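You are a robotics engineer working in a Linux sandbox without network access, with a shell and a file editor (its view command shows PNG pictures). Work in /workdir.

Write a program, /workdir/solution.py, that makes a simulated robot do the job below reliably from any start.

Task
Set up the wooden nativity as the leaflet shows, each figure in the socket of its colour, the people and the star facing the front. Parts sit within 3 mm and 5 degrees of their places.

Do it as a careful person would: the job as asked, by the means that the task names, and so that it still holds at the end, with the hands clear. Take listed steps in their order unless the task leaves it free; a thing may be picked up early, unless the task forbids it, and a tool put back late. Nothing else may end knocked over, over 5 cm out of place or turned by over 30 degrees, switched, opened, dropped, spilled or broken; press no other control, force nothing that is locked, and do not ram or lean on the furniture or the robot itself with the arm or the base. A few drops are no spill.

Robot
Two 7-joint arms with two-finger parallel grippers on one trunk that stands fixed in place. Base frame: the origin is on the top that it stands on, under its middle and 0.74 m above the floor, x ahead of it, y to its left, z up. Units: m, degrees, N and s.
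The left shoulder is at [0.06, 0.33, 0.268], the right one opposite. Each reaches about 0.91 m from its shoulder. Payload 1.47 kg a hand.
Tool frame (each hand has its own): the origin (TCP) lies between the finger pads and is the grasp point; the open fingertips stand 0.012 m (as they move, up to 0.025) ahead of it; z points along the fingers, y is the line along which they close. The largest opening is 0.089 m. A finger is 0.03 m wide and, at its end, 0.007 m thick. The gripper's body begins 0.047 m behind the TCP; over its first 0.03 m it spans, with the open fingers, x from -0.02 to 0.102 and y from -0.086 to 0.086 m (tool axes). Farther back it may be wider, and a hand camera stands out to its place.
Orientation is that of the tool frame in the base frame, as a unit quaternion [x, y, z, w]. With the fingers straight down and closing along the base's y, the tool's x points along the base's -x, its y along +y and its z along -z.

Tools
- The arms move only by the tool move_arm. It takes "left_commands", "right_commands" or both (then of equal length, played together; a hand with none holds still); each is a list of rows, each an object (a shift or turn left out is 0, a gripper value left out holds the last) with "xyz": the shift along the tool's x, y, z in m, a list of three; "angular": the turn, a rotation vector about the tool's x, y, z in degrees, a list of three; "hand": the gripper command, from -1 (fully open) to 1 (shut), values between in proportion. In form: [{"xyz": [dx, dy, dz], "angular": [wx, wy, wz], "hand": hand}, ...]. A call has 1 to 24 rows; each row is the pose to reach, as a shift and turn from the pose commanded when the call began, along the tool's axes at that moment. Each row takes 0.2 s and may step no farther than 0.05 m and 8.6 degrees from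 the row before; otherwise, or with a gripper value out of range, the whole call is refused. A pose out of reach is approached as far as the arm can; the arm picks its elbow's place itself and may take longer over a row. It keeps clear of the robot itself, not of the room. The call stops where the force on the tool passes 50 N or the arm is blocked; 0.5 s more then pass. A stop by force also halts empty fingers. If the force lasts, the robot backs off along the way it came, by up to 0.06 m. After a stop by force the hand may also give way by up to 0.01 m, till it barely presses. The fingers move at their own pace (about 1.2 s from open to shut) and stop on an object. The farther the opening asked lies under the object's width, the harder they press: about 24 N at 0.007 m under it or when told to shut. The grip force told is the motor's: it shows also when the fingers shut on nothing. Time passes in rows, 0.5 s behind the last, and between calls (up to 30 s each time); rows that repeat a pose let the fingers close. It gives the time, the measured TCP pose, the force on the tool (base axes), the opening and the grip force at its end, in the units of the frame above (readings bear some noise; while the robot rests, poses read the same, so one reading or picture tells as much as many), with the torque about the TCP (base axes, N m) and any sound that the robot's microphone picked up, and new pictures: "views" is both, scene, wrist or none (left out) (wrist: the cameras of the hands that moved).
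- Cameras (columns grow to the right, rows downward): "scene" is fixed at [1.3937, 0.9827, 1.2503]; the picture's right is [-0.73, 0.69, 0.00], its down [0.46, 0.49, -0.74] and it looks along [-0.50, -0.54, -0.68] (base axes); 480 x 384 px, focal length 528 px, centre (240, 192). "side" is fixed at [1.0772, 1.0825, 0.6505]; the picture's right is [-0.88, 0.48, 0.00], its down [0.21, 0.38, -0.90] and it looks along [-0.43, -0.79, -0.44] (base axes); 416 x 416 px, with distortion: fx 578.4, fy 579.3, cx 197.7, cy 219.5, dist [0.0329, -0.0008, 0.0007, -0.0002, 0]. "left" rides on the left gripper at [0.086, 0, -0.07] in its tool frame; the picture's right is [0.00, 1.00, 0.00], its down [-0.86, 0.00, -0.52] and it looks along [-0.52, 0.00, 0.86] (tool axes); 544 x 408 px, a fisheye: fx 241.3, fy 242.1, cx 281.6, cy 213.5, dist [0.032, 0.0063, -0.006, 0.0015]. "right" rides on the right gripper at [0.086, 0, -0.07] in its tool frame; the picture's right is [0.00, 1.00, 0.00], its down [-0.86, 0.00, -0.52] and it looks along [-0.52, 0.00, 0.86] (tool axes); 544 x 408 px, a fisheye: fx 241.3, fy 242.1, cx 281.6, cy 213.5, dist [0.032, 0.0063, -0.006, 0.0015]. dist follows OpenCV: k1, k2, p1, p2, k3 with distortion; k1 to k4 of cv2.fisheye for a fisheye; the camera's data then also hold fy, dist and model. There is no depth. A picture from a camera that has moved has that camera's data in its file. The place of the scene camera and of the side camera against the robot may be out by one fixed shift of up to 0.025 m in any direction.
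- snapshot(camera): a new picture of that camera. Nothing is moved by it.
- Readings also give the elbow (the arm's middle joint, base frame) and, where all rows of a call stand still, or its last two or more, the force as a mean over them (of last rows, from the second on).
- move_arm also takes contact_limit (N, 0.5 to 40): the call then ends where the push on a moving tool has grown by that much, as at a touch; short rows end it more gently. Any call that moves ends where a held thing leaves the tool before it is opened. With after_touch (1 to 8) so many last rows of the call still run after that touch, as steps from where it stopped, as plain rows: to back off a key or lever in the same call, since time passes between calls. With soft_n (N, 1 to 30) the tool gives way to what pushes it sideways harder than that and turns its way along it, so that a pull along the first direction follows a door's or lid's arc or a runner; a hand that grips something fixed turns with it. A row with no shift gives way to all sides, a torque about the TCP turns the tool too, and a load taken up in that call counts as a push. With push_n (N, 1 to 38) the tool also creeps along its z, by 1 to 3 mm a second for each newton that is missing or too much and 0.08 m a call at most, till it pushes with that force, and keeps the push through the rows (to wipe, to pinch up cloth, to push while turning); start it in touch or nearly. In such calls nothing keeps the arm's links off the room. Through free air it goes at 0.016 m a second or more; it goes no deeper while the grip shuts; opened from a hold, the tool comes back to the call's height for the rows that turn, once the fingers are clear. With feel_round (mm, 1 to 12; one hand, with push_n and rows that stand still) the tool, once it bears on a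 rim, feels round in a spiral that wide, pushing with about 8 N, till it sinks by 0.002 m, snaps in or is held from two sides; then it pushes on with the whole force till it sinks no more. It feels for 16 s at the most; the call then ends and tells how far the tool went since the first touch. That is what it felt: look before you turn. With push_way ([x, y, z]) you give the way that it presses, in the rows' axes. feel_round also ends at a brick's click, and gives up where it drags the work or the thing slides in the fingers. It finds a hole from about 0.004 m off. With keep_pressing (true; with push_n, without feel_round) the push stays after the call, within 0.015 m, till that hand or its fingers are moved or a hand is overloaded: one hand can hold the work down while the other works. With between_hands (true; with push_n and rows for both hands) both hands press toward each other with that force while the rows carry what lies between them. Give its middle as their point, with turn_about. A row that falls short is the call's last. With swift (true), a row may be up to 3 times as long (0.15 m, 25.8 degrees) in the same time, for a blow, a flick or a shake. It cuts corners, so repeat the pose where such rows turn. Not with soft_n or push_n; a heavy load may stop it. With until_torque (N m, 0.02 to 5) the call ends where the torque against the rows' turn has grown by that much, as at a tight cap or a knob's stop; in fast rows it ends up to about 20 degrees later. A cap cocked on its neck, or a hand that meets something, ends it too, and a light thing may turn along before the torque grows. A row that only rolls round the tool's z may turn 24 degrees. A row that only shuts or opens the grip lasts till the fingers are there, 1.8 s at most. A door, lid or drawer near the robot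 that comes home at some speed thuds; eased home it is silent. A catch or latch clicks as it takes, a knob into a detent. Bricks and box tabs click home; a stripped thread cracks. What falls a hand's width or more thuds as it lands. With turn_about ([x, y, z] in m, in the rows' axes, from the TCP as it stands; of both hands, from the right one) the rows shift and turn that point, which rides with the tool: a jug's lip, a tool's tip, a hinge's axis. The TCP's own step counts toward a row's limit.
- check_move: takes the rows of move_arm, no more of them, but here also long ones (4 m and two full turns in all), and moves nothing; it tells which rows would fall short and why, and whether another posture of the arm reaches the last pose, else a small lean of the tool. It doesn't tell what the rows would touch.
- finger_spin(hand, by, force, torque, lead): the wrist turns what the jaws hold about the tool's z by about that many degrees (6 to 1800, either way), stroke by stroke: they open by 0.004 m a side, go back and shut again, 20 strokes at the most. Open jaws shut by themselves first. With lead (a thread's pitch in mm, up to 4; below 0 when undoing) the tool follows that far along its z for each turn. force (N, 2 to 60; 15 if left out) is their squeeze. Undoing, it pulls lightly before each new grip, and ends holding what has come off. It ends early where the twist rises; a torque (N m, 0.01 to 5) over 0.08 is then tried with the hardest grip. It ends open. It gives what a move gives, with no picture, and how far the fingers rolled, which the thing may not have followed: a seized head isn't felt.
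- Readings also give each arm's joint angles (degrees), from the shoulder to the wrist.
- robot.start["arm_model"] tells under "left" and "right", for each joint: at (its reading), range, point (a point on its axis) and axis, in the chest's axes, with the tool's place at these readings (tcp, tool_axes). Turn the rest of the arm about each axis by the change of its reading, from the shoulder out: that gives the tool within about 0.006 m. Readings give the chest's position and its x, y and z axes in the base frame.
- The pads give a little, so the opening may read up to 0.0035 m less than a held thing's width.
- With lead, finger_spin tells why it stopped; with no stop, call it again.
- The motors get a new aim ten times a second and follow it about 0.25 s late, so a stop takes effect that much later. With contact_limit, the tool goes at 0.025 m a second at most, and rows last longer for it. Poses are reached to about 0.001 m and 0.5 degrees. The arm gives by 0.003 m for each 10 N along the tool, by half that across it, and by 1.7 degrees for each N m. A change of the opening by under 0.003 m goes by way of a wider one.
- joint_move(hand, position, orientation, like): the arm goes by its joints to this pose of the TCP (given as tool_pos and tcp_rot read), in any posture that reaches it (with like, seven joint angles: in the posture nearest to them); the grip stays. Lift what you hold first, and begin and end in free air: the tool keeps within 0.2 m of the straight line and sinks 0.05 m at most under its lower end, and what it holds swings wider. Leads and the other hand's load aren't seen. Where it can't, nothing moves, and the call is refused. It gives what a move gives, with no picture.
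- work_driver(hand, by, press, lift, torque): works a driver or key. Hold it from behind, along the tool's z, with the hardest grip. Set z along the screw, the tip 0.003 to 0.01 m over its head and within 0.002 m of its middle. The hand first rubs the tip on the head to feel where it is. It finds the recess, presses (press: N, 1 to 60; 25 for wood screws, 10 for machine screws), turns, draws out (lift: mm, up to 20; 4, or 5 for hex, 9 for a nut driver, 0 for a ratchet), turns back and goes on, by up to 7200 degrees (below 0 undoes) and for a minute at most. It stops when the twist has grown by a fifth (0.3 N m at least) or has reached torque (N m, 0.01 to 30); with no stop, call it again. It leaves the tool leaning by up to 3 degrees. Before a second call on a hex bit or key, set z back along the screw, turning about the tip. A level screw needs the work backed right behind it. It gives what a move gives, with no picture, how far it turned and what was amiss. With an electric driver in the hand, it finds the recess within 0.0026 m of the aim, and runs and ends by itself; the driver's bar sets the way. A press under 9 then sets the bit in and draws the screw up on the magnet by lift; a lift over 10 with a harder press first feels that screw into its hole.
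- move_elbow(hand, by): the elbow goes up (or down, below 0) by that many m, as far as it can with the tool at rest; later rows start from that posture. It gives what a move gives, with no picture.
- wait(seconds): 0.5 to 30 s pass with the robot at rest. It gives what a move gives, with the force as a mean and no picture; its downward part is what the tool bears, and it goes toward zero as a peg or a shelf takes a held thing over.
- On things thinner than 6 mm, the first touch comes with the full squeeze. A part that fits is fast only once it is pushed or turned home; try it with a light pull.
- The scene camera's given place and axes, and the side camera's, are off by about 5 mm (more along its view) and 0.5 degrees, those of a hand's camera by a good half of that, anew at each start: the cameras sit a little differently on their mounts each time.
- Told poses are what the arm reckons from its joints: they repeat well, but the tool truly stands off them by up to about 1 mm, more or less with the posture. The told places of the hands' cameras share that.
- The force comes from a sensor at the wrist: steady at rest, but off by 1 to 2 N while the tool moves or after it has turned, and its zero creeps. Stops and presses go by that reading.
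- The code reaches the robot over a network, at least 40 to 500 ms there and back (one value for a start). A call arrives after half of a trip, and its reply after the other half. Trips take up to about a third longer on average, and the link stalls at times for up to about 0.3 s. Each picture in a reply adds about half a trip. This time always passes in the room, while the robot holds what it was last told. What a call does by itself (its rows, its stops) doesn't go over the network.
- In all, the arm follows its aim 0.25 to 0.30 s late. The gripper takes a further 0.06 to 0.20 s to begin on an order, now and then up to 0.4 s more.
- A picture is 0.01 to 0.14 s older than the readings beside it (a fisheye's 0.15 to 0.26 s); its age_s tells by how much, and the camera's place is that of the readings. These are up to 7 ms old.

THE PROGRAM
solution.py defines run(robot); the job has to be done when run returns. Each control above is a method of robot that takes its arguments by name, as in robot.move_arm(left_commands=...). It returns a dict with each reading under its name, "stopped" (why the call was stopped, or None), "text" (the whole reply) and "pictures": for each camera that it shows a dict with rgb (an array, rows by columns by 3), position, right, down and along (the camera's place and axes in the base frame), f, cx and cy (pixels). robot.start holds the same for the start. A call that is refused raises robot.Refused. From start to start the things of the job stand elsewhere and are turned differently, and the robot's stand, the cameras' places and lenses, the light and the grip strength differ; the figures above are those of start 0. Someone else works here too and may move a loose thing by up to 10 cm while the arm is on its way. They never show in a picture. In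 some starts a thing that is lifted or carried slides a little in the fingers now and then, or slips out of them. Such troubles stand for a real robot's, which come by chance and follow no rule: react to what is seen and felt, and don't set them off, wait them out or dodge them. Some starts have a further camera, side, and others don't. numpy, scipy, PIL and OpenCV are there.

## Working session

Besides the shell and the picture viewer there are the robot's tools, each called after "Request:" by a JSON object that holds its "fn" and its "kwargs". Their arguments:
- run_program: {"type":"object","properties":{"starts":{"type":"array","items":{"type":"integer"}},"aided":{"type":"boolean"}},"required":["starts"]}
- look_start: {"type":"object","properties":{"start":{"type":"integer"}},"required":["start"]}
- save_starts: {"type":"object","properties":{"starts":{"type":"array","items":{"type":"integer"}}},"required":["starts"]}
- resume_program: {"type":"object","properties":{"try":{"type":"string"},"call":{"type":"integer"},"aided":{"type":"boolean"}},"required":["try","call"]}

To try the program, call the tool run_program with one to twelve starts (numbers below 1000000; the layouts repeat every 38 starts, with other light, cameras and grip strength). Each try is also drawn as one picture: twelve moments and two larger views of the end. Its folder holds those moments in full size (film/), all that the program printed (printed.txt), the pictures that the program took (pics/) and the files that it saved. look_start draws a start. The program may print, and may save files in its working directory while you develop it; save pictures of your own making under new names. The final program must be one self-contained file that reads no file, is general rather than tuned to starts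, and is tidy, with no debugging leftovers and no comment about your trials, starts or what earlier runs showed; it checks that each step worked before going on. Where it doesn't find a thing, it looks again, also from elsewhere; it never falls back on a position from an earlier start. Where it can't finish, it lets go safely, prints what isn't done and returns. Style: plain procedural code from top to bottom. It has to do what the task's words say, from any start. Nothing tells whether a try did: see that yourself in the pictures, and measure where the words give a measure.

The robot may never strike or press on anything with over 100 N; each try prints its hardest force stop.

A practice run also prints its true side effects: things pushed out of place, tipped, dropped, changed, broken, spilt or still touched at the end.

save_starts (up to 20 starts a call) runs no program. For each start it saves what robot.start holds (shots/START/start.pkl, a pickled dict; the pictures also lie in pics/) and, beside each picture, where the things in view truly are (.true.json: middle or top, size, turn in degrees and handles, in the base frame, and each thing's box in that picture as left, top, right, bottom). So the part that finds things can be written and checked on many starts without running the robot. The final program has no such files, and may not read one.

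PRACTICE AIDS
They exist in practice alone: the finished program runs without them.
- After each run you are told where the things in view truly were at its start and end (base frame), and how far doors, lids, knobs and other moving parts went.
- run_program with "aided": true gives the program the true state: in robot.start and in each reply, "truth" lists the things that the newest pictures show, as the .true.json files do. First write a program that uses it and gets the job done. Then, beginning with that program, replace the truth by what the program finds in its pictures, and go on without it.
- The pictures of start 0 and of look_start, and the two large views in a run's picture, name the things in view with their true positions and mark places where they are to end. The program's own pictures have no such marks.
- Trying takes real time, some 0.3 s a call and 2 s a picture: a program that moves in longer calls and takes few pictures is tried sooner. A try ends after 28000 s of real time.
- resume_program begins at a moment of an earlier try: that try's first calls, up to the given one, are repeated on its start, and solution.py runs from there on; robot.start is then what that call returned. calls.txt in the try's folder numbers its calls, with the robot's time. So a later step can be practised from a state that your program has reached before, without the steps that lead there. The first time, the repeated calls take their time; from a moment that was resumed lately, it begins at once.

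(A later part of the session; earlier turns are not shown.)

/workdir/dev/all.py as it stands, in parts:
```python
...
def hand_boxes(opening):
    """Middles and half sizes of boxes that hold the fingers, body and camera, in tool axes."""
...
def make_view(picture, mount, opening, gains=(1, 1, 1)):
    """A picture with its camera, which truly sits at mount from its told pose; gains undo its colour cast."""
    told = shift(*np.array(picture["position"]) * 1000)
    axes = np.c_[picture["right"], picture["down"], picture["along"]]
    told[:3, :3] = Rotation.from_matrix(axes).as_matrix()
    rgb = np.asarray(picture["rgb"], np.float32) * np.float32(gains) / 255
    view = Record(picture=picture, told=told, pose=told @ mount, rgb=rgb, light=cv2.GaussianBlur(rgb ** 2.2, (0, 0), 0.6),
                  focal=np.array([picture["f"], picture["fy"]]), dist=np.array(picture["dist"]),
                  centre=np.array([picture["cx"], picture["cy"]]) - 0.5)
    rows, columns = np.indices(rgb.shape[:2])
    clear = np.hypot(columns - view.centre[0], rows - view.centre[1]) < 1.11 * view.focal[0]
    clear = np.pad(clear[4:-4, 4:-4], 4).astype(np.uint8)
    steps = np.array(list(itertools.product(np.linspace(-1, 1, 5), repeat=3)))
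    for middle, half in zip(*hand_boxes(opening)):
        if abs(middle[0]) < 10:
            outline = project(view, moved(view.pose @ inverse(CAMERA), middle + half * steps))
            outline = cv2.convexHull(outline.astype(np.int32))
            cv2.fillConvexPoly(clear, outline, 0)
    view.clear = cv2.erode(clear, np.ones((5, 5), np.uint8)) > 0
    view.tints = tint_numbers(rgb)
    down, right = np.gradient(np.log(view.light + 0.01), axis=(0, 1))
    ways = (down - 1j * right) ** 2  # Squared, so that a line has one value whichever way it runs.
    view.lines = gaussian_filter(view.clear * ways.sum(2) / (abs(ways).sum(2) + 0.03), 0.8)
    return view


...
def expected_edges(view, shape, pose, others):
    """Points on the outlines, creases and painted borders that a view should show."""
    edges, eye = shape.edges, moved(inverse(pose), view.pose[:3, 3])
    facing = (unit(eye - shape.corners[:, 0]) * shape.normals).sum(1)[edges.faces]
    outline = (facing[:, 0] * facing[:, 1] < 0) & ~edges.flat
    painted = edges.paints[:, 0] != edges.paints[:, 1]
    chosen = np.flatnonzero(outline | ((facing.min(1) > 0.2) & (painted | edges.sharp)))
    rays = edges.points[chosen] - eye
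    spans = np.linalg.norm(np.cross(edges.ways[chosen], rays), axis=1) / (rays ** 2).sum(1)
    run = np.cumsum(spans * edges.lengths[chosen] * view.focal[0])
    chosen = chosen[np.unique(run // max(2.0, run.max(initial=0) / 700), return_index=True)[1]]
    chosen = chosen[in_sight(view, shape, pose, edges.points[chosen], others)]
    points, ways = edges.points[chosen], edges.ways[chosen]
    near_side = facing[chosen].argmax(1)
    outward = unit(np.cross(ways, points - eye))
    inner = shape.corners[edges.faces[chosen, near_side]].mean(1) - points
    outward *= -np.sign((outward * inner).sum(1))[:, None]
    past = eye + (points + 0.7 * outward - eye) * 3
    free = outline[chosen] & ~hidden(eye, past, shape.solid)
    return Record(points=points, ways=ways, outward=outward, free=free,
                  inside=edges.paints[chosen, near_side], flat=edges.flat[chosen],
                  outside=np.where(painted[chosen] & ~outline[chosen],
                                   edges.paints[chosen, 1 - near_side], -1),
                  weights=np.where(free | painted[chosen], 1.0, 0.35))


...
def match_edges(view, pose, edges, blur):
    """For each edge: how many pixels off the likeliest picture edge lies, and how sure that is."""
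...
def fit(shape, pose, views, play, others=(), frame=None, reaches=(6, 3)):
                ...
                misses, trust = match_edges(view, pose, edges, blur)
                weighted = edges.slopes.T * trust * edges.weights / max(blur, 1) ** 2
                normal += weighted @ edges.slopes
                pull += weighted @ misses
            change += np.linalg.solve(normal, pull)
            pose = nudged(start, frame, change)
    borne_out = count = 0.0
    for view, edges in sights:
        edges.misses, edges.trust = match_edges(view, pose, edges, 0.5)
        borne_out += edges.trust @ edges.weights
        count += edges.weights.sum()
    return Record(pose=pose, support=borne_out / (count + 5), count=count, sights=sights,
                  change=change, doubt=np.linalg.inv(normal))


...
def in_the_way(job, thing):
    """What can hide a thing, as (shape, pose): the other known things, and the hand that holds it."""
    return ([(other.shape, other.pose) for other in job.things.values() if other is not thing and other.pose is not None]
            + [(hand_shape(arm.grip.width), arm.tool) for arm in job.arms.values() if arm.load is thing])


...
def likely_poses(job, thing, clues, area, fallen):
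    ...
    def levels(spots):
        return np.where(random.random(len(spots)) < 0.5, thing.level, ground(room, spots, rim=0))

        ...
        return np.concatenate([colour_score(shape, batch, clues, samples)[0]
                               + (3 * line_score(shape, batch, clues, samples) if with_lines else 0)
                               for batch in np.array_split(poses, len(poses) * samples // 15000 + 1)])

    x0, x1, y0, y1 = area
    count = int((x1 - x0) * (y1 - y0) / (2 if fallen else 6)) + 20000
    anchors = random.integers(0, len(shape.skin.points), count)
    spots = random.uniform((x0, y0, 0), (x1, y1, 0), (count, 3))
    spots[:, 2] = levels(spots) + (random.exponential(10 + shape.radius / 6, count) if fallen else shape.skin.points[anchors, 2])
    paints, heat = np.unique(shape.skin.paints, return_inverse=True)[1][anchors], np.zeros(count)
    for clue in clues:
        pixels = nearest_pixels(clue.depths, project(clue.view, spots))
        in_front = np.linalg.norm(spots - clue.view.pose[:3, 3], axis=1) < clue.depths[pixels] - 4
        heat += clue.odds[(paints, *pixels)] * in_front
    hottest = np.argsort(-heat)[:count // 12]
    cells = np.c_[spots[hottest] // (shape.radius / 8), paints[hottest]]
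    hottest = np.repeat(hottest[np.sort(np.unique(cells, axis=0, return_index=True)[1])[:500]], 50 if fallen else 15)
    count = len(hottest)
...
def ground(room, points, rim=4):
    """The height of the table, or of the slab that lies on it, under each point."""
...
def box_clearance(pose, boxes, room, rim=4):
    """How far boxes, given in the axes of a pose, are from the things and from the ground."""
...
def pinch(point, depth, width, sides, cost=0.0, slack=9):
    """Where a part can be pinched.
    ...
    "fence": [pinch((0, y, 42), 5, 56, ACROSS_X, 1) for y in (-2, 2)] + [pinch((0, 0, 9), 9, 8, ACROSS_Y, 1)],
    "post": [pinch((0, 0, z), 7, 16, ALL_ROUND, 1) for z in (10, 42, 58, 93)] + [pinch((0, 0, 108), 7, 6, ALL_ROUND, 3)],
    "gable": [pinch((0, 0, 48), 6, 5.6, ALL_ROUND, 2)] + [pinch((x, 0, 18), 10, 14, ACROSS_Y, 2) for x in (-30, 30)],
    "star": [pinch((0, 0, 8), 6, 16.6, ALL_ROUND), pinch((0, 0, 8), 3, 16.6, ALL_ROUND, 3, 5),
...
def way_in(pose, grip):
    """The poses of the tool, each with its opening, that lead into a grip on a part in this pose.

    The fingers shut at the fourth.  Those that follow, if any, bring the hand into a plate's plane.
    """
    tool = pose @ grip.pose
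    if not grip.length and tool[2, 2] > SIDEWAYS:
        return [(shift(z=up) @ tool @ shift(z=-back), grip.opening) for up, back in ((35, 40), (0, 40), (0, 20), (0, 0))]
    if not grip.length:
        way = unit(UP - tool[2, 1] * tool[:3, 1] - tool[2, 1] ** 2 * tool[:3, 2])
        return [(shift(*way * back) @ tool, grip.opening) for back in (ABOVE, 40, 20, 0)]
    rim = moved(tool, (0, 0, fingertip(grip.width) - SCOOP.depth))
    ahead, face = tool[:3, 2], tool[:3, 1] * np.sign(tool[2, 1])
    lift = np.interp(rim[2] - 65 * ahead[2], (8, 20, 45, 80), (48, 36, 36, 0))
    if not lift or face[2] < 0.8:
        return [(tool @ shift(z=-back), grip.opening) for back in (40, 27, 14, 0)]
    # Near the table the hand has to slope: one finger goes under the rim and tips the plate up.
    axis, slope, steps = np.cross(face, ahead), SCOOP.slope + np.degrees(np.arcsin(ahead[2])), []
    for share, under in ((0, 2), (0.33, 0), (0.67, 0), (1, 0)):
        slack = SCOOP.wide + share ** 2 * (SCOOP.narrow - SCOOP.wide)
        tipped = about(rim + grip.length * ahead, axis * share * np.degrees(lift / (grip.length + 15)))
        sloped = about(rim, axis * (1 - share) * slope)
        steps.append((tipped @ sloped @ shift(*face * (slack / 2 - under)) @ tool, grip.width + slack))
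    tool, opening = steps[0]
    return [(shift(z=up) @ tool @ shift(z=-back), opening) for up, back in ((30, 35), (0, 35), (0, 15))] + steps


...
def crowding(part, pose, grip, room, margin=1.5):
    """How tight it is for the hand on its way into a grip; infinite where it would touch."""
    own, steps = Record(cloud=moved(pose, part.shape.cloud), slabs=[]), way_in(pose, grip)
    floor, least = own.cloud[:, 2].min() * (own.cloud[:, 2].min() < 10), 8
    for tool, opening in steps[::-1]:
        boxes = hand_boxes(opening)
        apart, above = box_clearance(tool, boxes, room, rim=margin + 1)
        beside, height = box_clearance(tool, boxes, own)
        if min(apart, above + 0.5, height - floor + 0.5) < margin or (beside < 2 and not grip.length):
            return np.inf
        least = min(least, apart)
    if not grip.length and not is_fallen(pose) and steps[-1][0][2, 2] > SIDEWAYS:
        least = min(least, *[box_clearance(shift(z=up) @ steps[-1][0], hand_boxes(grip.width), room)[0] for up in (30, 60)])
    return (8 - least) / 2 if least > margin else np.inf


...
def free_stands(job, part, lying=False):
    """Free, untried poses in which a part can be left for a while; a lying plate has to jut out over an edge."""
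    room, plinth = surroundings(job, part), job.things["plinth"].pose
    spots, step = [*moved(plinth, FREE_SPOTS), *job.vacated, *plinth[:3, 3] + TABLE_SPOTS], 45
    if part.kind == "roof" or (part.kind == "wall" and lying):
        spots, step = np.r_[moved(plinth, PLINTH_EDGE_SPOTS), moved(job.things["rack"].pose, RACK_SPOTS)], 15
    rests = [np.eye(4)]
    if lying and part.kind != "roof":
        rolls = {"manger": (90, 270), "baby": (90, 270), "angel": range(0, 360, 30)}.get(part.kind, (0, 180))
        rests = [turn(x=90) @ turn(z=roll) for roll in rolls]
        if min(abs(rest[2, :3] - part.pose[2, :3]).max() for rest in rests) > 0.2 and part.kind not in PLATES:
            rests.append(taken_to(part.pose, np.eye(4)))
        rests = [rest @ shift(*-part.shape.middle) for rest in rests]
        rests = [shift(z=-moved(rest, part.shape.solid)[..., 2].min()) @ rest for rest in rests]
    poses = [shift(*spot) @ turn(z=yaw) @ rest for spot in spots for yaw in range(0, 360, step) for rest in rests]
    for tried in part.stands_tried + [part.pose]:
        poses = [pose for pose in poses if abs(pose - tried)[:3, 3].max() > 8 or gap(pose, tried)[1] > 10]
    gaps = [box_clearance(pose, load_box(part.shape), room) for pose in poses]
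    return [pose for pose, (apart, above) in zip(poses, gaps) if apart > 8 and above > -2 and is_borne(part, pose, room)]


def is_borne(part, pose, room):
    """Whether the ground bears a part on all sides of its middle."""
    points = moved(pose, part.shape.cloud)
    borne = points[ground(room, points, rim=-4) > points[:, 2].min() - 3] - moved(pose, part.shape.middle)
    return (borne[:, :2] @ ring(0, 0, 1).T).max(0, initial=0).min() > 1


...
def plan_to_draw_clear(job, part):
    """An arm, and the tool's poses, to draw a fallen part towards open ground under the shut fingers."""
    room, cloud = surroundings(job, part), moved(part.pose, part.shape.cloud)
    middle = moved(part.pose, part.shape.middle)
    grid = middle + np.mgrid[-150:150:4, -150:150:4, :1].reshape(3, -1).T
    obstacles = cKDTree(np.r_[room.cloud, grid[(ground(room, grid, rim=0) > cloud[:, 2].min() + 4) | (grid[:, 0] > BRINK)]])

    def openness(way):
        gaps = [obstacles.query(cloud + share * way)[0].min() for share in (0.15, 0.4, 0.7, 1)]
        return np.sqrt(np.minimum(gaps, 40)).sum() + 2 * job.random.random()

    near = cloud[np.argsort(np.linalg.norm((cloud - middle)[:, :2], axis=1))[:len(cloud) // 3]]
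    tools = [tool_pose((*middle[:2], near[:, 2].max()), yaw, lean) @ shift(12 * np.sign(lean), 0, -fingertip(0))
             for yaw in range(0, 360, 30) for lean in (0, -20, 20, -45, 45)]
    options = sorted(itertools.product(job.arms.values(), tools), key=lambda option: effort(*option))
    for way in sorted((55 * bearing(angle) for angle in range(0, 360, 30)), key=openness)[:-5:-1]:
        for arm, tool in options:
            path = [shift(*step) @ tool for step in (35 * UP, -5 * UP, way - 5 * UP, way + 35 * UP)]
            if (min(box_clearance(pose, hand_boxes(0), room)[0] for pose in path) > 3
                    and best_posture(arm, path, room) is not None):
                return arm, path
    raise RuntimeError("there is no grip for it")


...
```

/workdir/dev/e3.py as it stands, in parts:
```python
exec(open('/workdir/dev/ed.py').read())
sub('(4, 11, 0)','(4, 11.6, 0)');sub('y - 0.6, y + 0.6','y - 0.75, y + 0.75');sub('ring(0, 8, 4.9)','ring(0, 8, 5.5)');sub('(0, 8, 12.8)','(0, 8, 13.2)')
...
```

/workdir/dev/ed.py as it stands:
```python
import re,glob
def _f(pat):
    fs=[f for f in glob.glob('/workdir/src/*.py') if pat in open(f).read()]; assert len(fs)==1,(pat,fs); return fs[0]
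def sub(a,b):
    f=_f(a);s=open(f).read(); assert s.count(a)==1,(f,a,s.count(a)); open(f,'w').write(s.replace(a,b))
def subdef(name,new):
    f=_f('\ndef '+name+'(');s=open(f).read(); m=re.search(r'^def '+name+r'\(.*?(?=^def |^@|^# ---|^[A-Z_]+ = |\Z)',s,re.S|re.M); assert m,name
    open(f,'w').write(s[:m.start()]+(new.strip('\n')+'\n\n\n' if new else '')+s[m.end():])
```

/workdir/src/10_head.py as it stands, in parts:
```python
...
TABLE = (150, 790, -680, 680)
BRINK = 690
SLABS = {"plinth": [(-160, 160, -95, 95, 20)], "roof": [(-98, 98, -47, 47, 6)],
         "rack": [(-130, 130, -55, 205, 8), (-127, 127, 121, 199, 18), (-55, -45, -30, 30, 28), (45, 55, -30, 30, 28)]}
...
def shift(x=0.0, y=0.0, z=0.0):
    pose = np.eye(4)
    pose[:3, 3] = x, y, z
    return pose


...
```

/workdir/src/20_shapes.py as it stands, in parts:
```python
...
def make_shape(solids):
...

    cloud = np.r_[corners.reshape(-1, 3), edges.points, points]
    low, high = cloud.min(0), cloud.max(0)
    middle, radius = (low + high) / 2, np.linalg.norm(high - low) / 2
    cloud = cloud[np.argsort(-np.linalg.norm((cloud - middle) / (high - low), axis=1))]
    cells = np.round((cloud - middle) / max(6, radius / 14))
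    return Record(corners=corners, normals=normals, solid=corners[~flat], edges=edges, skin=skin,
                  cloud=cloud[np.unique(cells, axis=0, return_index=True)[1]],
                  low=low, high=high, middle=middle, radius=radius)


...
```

```bash
cd /workdir && cat > /tmp/e.py <<'E'
exec(open('/workdir/dev/ed.py').read())
sub('''    view = Record(picture=picture, told=told, pose=told @ mount, rgb=rgb, light=cv2.GaussianBlur(rgb ** 2.2, (0, 0), 0.6),
                  focal=np.array([picture["f"], picture["fy"]]), dist=np.array(picture["dist"]),
                  centre=np.array([picture["cx"], picture["cy"]]) - 0.5)''','''    view = Record(picture=picture, told=told, pose=told @ mount, dist=np.array(picture["dist"]),
                  focal=np.array([picture["f"], picture["fy"]]), centre=np.array([picture["cx"], picture["cy"]]) - 0.5,
                  rgb=rgb, light=cv2.GaussianBlur(rgb ** 2.2, (0, 0), 0.6))''')
sub('''    return ([(other.shape, other.pose) for other in job.things.values() if other is not thing and other.pose is not None]
''','''    others = [other for other in job.things.values() if other is not thing and other.pose is not None]
    return ([(other.shape, other.pose) for other in others]
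''')
sub('''    spots[:, 2] = levels(spots) + (random.exponential(10 + shape.radius / 6, count) if fallen else shape.skin.points[anchors, 2])''','''    spots[:, 2] = levels(spots)
    spots[:, 2] += random.exponential(10 + shape.radius / 6, count) if fallen else shape.skin.points[anchors, 2]''')
sub('''for z in (10, 42, 58, 93)] + [pinch((0, 0, 108)''','''for z in (10, 42, 58, 93)]
            + [pinch((0, 0, 108)''')
sub('''        return [(shift(z=up) @ tool @ shift(z=-back), grip.opening) for up, back in ((35, 40), (0, 40), (0, 20), (0, 0))]''','''        return [(shift(z=up) @ tool @ shift(z=-back), grip.opening)
                for up, back in ((35, 40), (0, 40), (0, 20), (0, 0))]''')
sub('''        least = min(least, *[box_clearance(shift(z=up) @ steps[-1][0], hand_boxes(grip.width), room)[0] for up in (30, 60)])''','''        for up in (30, 60):
            least = min(least, box_clearance(shift(z=up) @ steps[-1][0], hand_boxes(grip.width), room)[0])''')
sub('''    return [pose for pose, (apart, above) in zip(poses, gaps) if apart > 8 and above > -2 and is_borne(part, pose, room)]''','''    return [pose for pose, (apart, above) in zip(poses, gaps)
            if apart > 8 and above > -2 and is_borne(part, pose, room)]''')
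sub('''    obstacles = cKDTree(np.r_[room.cloud, grid[(ground(room, grid, rim=0) > cloud[:, 2].min() + 4) | (grid[:, 0] > BRINK)]])''','''    barred = (ground(room, grid, rim=0) > cloud[:, 2].min() + 4) | (grid[:, 0] > BRINK)
    obstacles = cKDTree(np.r_[room.cloud, grid[barred]])''')
sub('''        edges.misses, edges.trust = match_edges(view, pose, edges, 0.5)
        borne_out += edges.trust @ edges.weights
''','''        borne_out += match_edges(view, pose, edges, 0.5)[1] @ edges.weights
''')
sub('''    return Record(pose=pose, support=borne_out / (count + 5), count=count, sights=sights,
                  change=change, doubt=np.linalg.inv(normal))''','''    return Record(pose=pose, support=borne_out / (count + 5), count=count, doubt=np.linalg.inv(normal), change=change)  #D
    return Record(pose=pose, support=borne_out / (count + 5), count=count, doubt=np.linalg.inv(normal))''')
sub('''outward=outward, free=free,
                  inside=edges.paints[chosen, near_side], flat=edges.flat[chosen],
                  outside=np.where(painted[chosen] & ~outline[chosen],
                                   edges.paints[chosen, 1 - near_side], -1),''','''outward=outward, inside=edges.paints[chosen, near_side],
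                  outside=np.where(painted[chosen] & ~outline[chosen], edges.paints[chosen, 1 - near_side], -1),''')
sub('low=low, high=high','high=high')
sub('BRINK = 690\n','BRINK = 690  # Nothing is drawn farther out than this, towards the table\'s edge.\n')
E
python3 /tmp/e.py; grep -n "\.flat\b" src/*.py | cut -c1-140; sed -n 76,325p src/20_shapes.py
```

```text
src/20_shapes.py:287:    shape.edges.lengths *= shape.edges.flat  # The outer edges are rounded: only the sockets are fitted.
src/30_vision.py:110:    outline = (facing[:, 0] * facing[:, 1] < 0) & ~edges.flat
src/40_find.py:66:    run = np.cumsum(edges.lengths * (edges.sharp | edges.flat))
src/40_find.py:152:    points, faces = edges.points[edges.flat], edges.faces[edges.flat, 0]
src/40_find.py:153:    outward = np.cross(edges.ways[edges.flat], shape.normals[faces])
src/40_find.py:155:    expected = unit(np.log(LIT[edges.paints[edges.flat, 0]] / LIT[edges.paints[edges.flat, 1]]))
src/40_find.py:166:        scores += (weights * (np.tanh(2 * (contrast * expected).sum(2)) - 0.2)) @ edges.lengths[edges.flat]


def ball(radius, at, paint):
    angles = np.linspace(0, np.pi, 10)
    return lathe(np.c_[np.sin(angles), -np.cos(angles)].round(6) * radius, paint, at, 18)


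def board(outline, y0, y1, paint):
    """A solid sawn from a board: its anticlockwise outline in (x, z), between two values of y."""
    front, back = ([(x, y, z) for x, z in outline] for y in (y0, y1))
    corners = []
    for a, b, c in cut_into_triangles(outline):
        corners += [(front[a], front[b], front[c]), (back[c], back[b], back[a])]
    for i in range(len(outline)):
        corners += [(front[i], front[i - 1], back[i - 1]), (front[i], back[i - 1], back[i])]
    return [(triangle, paint, None) for triangle in corners]


def block(x0, x1, y0, y1, z0, z1, paint):
    return board(oblong(x0, x1, z0, z1), y0, y1, paint)


def patch(outline, place, paint, ground):
    """A painted patch; place maps a corner of its outline onto the surface."""
    corners = [place(*corner) for corner in outline]
    return [([corners[i] for i in triangle], paint, ground)
            for triangle in cut_into_triangles(outline)]


def on_front(outline, y, paint, ground):
    return patch(outline, lambda x, z: (x, y - LIFT, z), paint, ground)


def on_top(outline, z, paint, ground):
    return patch(outline, lambda x, y: (x, y, z + LIFT), paint, ground)


def on_round(outline, radius, paint, ground):
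    return patch(outline, lambda x, z: (x, -np.sqrt(radius ** 2 - x ** 2), z), paint, ground)


def mirrored(solid, factors):
    return [(np.array(corners)[::-1] * factors, paint, ground) for corners, paint, ground in solid]


def make_shape(solids):
    """Join solids and patches into one shape, with points along its edges and over its skin."""
    corners, paints, flat, sides = [], [], [], {}
    for number, solid in enumerate(solids):
        for triangle, paint, ground in solid:
            keys = [tuple(corner) for corner in np.round(triangle, 3).tolist()]
            if len(set(keys)) == 3:
                for i in range(3):
                    key = (number, ground) + tuple(sorted((keys[i - 1], keys[i])))
                    sides.setdefault(key, []).append(len(corners))
                corners.append(triangle)
                paints.append(PAINTS.index(paint))
                flat.append(ground is not None)
    corners, paints, flat = np.array(corners, float), np.array(paints), np.array(flat)
    spans = np.cross(corners[:, 1] - corners[:, 0], corners[:, 2] - corners[:, 0])
    normals, areas = unit(spans), np.linalg.norm(spans, axis=1) / 2

    ends = np.array([key[2:] for key in sides])
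    faces = np.array([(pair[0], pair[-1]) for pair in sides.values()])
    beside = paints[faces]
    beside[:, 1] = [PAINTS.index(key[1]) if len(pair) == 1 and key[1] else paints[pair[-1]]
                    for key, pair in sides.items()]
    bend = (normals[faces[:, 0]] * normals[faces[:, 1]]).sum(1)
    real = (beside[:, 0] != beside[:, 1]) | ((bend < 0.9999) & ~flat[faces[:, 0]])
    lengths = np.linalg.norm(ends[:, 1] - ends[:, 0], axis=1)
    counts = np.ceil(lengths / SPACING).astype(int) * real
    edge = np.repeat(np.arange(len(ends)), counts)
    along = np.concatenate([(np.arange(n) + 0.5) / n for n in counts if n])[:, None]
    edges = Record(points=ends[edge, 0] * (1 - along) + ends[edge, 1] * along,
                   ways=unit(ends[edge, 1] - ends[edge, 0]), faces=faces[edge],
                   paints=beside[edge], sharp=bend[edge] < 0.6, flat=flat[faces[edge, 0]],
                   lengths=lengths[edge] / counts[edge])

    random = np.random.default_rng(0)
    weights = areas * ~flat
    face = random.choice(len(areas), int(np.clip(weights.sum() / 12, 400, 1500)),
                         p=weights / weights.sum())
    points = np.einsum("ij,ijk->ik", random.dirichlet([1, 1, 1], len(face)), corners[face])
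    skin = Record(points=points, normals=normals[face], paints=paints[face], area=weights.sum())
    for i in np.flatnonzero(flat):
        a, b, c = corners[i]
        u, v, height = np.linalg.solve(np.c_[b - a, c - a, normals[i]], (points - a).T)
        skin.paints[(u > 0) & (v > 0) & (u + v < 1) & (abs(height) < 1)] = paints[i]

    cloud = np.r_[corners.reshape(-1, 3), edges.points, points]
    low, high = cloud.min(0), cloud.max(0)
    middle, radius = (low + high) / 2, np.linalg.norm(high - low) / 2
    cloud = cloud[np.argsort(-np.linalg.norm((cloud - middle) / (high - low), axis=1))]
    cells = np.round((cloud - middle) / max(6, radius / 14))
    return Record(corners=corners, normals=normals, solid=corners[~flat], edges=edges, skin=skin,
                  cloud=cloud[np.unique(cells, axis=0, return_index=True)[1]],
                  high=high, middle=middle, radius=radius)


def person(robe, trim, extras):
    body = lathe([(0, 0), (11.4, 0), (12.1, 0.8), (12.1, 14.6), (12.1, 16.2), (12.1, 19.3),
                  (12.1, 21), (12.1, 34.2), (10, 42), (6, 46.3), (0, 46.3)],
                 [robe] * 3 + [trim, "black", trim] + [robe] * 4)
    eyes = [on_round(ring(x, 55.3, 1.1, 6), 9.2, "black", "skin") for x in (-3.3, 3.3)]
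    bib = [(0, 23), (2.1, 23.9), (3, 26), (2.3, 28.4), (4.5, 33.7), (0, 33.71)]
    bib += [(-x, z) for x, z in bib[-2:0:-1]]
    return make_shape([body, ball(9, (0, 0, 54), "skin"), on_round(bib, 12.3, "skin", robe)]
                      + eyes + extras)


def king(robe, trim):
    crown = [(0, 58.5), (7.5, 58.5), (9.8, 68), (0, 68)]
    return person(robe, trim, [lathe(crown, "gold", sides=8)])


def angel():
    wing = board([(3, 26), (17, 31), (19, 51), (3, 42.5)], 11, 13.5, "gold")
    halo = lathe([(0, 62.5), (8.3, 62.5), (8.3, 64.8), (0, 64.8)], "gold")
    return person("white", "gold", [wing, mirrored(wing, (-1, 1, 1)), halo])


def animal(back, eye, paint, facing):
    legs = [(-18, 12), (-11, 12), (-10, 23), (5, 23), (6, 12), (13, 12)]
    marks = [on_front(oblong(-11.6, 3.4, 25.4, 36.9), -7, "red", paint),
             on_front(oblong(-11.6, 3.4, 31.6, 33.7), -7 - LIFT, "gold", "red"),
             on_front(ring(*eye, 1, 6), -7, "black", paint)]
    solids = [block(-21, 21, -9, 9, 0, 12, "turf"), board(legs + back, -7, 7, paint)]
    solids += marks
    return make_shape(solids if facing > 0 else [mirrored(s, (-1, 1, 1)) for s in solids])


def manger():
    rims = [block(x, x + 2.8, -19, 19, 24, 29, "brown") for x in (-12, 9.2)]
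    rims += [block(-9.2, 9.2, y, y + 2.8, 24, 29, "brown") for y in (-19, 16.2)]
    return make_shape(rims + [block(-12, 12, -19, 19, 0, 24, "brown"),
                              on_top(oblong(-9.2, 9.2, -16.2, 16.2), 24, "hay", "brown")])


def baby():
    quarter = np.linspace(0, np.pi / 2, 4)
    profile = [(max(4 * np.sin(a), 0.1), 4 - 4 * np.cos(a)) for a in quarter]
    profile = [(0, 0)] + profile + [(radius, 14.3 - z) for radius, z in profile[::-1]] + [(0, 14.3)]
    bundle = []
    for corners, paint, _ in lathe(profile, "pink", sides=16):
        corners = moved(turn(z=11.25), corners)
        bundle.append((corners + np.sign(corners.round(6)) * (4, 11.6, 0), paint, None))
    marks = [on_top(oblong(-5, 5, y - 0.75, y + 0.75), 14.3, "red", "pink") for y in (-3, -8)]
    marks.append(on_top(ring(0, 8, 5.5), 14.3, "skin", "pink"))
    return make_shape([bundle, ball(5.1, (0, 8, 13.2), "skin")] + marks)


def fence():
    solids = [block(-28, 28, -4, 4, 0, 17.7, "brown")]
    solids += [block(x, x + 8, -4, 4, 17.7, 55.5, "brown") for x in (-28, -4, 20)]
    solids += [block(x, x + 16, -4, 4, z, z + 8, "brown") for x in (-20, 4) for z in (27, 44)]
    return make_shape(solids)


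def wall():
    meadow = [(x, 30.5 + 4 * np.sin((x + 37) / 12.4)) for x in np.linspace(-78.5, 78.5, 17)]
    hills = [(78.5, 46), (66, 56), (48, 42), (13, 73), (-19, 40), (-47, 65)]
    return make_shape([
        block(-80, 80, -4, 4, 0, 98, "white"),
        on_front(oblong(-78.5, 78.5, 13.5, 96.5), -4, "night", "white"),
        on_front(meadow + hills, -4 - LIFT, "hill", "night"),
        on_front([(-78.5, 13.5), (78.5, 13.5)] + meadow[::-1], -4 - LIFT, "grass", "grass"),
        on_front([(-55, 55.5), (-37, 55.5), (-47, 65.5)], -4 - 2 * LIFT, "white", "night"),
        on_front([(4, 63), (13, 65), (25, 62), (13, 73.5)], -4 - 2 * LIFT, "white", "night")])


def post():
    return make_shape([lathe(
        [(0, 0), (7.3, 0), (8, 0.8), (8, 22), (6.5, 26), (8, 32), (8, 79), (6.5, 85), (8, 89),
         (8, 98), (3, 98), (3, 114.5), (2, 116), (0, 116)], ["red"] * 10 + ["peg"] * 3)])


def roof():
    holes = [on_top(ring(x, -33, 3.6), 6, "hole", "straw") for x in (-72, 72)]
    under = [patch(ring(x, -33, 3.6), lambda u, v: (u, -66 - v, -LIFT), "hole", "straw")
             for x in (-72, 72)]
    return make_shape([block(-98, 98, -47, 47, 0, 6, "straw")] + holes + under)


def gable():
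    solids = [block(-84, 84, -9, 9, 0, 8, "red"),
              board([(-62, 8), (62, 8), (62, 12), (9, 42), (-9, 42), (-62, 12)], -7, 7, "white"),
              lathe([(0, 42), (2.8, 42), (2.8, 51.5), (1.8, 53), (0, 53)], "peg")]
    solids += [on_top(ring(x, 0, 4), 8, "hole", "red") for x in (-72, 72)]
    for x, paint in ((-31, "red"), (0, "blue"), (31, "red")):
        solids.append(on_front(ring(x, 16, 5.8, 12), -7, paint, "white"))
        solids += [on_front(ring(x + leaf, 16, 3, 4), -7, "green", "white") for leaf in (-9, 9)]
    return make_shape(solids)


def star():
    points = ring(0, 0, 1, 10)[:, ::-1] * (-1, 1) * np.tile([15.5, 6.7], 5)[:, None] + (0, 28.5)
    cap = lathe([(0, 0), (8.3, 0), (8.3, 13), (3, 16), (3, 21), (0, 21)], "gold")
    return make_shape([cap, board(points, -2.5, 2.5, "gold")])


def sockets_of_plinth():
    slots = [(0, 78, 80.5, 4.5), (-121, 78, 28.5, 4.5), (121, 78, 28.5, 4.5), (0, 32, 12.5, 19.5),
             (-121, 22, 21.5, 9.5), (121, 22, 21.5, 9.5), (-118, -56, 21.5, 9.5)]
    return ([oblong(x - a, x + a, y - b, y + b) for x, y, a, b in slots]
            + [ring(x, 40, 12.55, 28) for x in (-41, 41)] + [ring(x, 8, 8.5) for x in (-72, 72)]
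            + [ring(x, -56, 12.55, 28) for x in (-48, 40, 85, 130)])


def plinth():
    shape = make_shape([block(-160, 160, -95, 95, 0, 20, "sand")]
                       + [on_top(hole, 20, "hole", "sand") for hole in sockets_of_plinth()])
    shape.edges.lengths *= shape.edges.flat  # The outer edges are rounded: only the sockets are fitted.
    return shape


def rack():
    """The tray of the stable's parts, with its rack and with the two bars under the roof."""
    return make_shape([block(x0, x1, y0, y1, 0, top, "tray") for x0, x1, y0, y1, top in SLABS["rack"]])


def leaflet():
    sheet = block(-210, 210, 0, 2, 7, 313, "paper")
    return make_shape([[(moved(turn(x=-LEAFLET_LEAN), corners), *paints) for corners, *paints in sheet]])


def all_shapes():
    hat = [(0, 60), (12, 60), (12, 62), (7, 62), (6.3, 67), (0, 67)]
    cap = [(0, 57), (9.2, 57), (7.9, 63), (2, 70), (0, 70)]
    return {
        "plinth": plinth(), "leaflet": leaflet(), "rack": rack(),
        "manger": manger(), "baby": baby(),
        "mother": person("blue", "white", [lathe(hat, "white")]),
        "father": person("brown", "gold", [lathe(cap, "red")]), "angel": angel(),
        "red king": king("red", "gold"), "green king": king("green", "white"),
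        "purple king": king("purple", "gold"),
        "ox": animal([(14.6, 26), (22.5, 27), (25.3, 32), (23.7, 36), (20.3, 42), (23.2, 49),
                      (17.5, 44), (14.6, 44.7), (10.6, 48), (10.6, 42), (2.7, 43.2), (-17, 39.4),
                      (-20.5, 33.4)], (19, 35.8), "orange", 1),
        "donkey": animal([(14, 33), (17, 37.2), (23.6, 34), (26.2, 38.4), (18.6, 48.2), (18.7, 56),
                          (15, 49), (13.5, 49.5), (11, 55), (10.4, 45), (4.5, 37.7), (-16, 37.5),
                          (-19.5, 32.2)], (19.2, 42.7), "grey", -1),
        "llama": animal([(15, 31.3), (16.2, 54), (23.3, 55.3), (24, 59.2), (16.5, 63.8),
                         (15.2, 70.5), (13, 63.2), (9.7, 61.3), (7.7, 38.4), (-15, 37.3),
                         (-20, 40.4), (-19, 26.3)], (17.2, 59.3), "cream", 1),
        "fence": fence(), "wall": wall(), "post": post(), "roof": roof(), "gable": gable(),
        "star": star()}
```

```bash
cd /workdir && ls && cat mk.sh && wc -l src/*.py
```

```text
__pycache__
cam.py
dc.sh
dev
lg.sh
mk.sh
pics
pt.sh
rs.py
runs
s2.sh
shots
sm.py
solution.py
src
start0
tr.py
#!/bin/bash
# mk.sh [final|survey]
cd /workdir
if [ "$1" = final ]; then cat src/*.py | grep -v '#D$' | cat -s | python3 -c "
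import sys,re
s=sys.stdin.read()
s=re.sub(r'\n\n(?=def |@functools|# -----)','\n\n\n',s)
s=re.sub(r'(# -----[^\n]*)\n\n\n',r'\1\n\n',s)
sys.stdout.write(s)" > solution.py
elif [ "$1" = survey ]; then cat src/*.py | sed 's/^SURVEY_ONLY = False/SURVEY_ONLY = True/' > solution.py
else cat src/*.py > solution.py; fi
python3 -m py_compile solution.py && wc -l solution.py
   162 src/10_head.py
   323 src/20_shapes.py
    33 src/25_hand.py
   245 src/30_vision.py
   294 src/40_find.py
   315 src/50_arm.py
   268 src/60_look.py
   306 src/70_plan.py
   361 src/80_work.py
  2307 total
```

```bash
cd /workdir && ./mk.sh && (time python3 dev/sv.py 028_start180 2>&1 | tail -40)
```

```text
2307 solution.py
028_start180 36s pl 1.1
real	0m37.355s
user	0m36.017s
sys	0m0.970s
```

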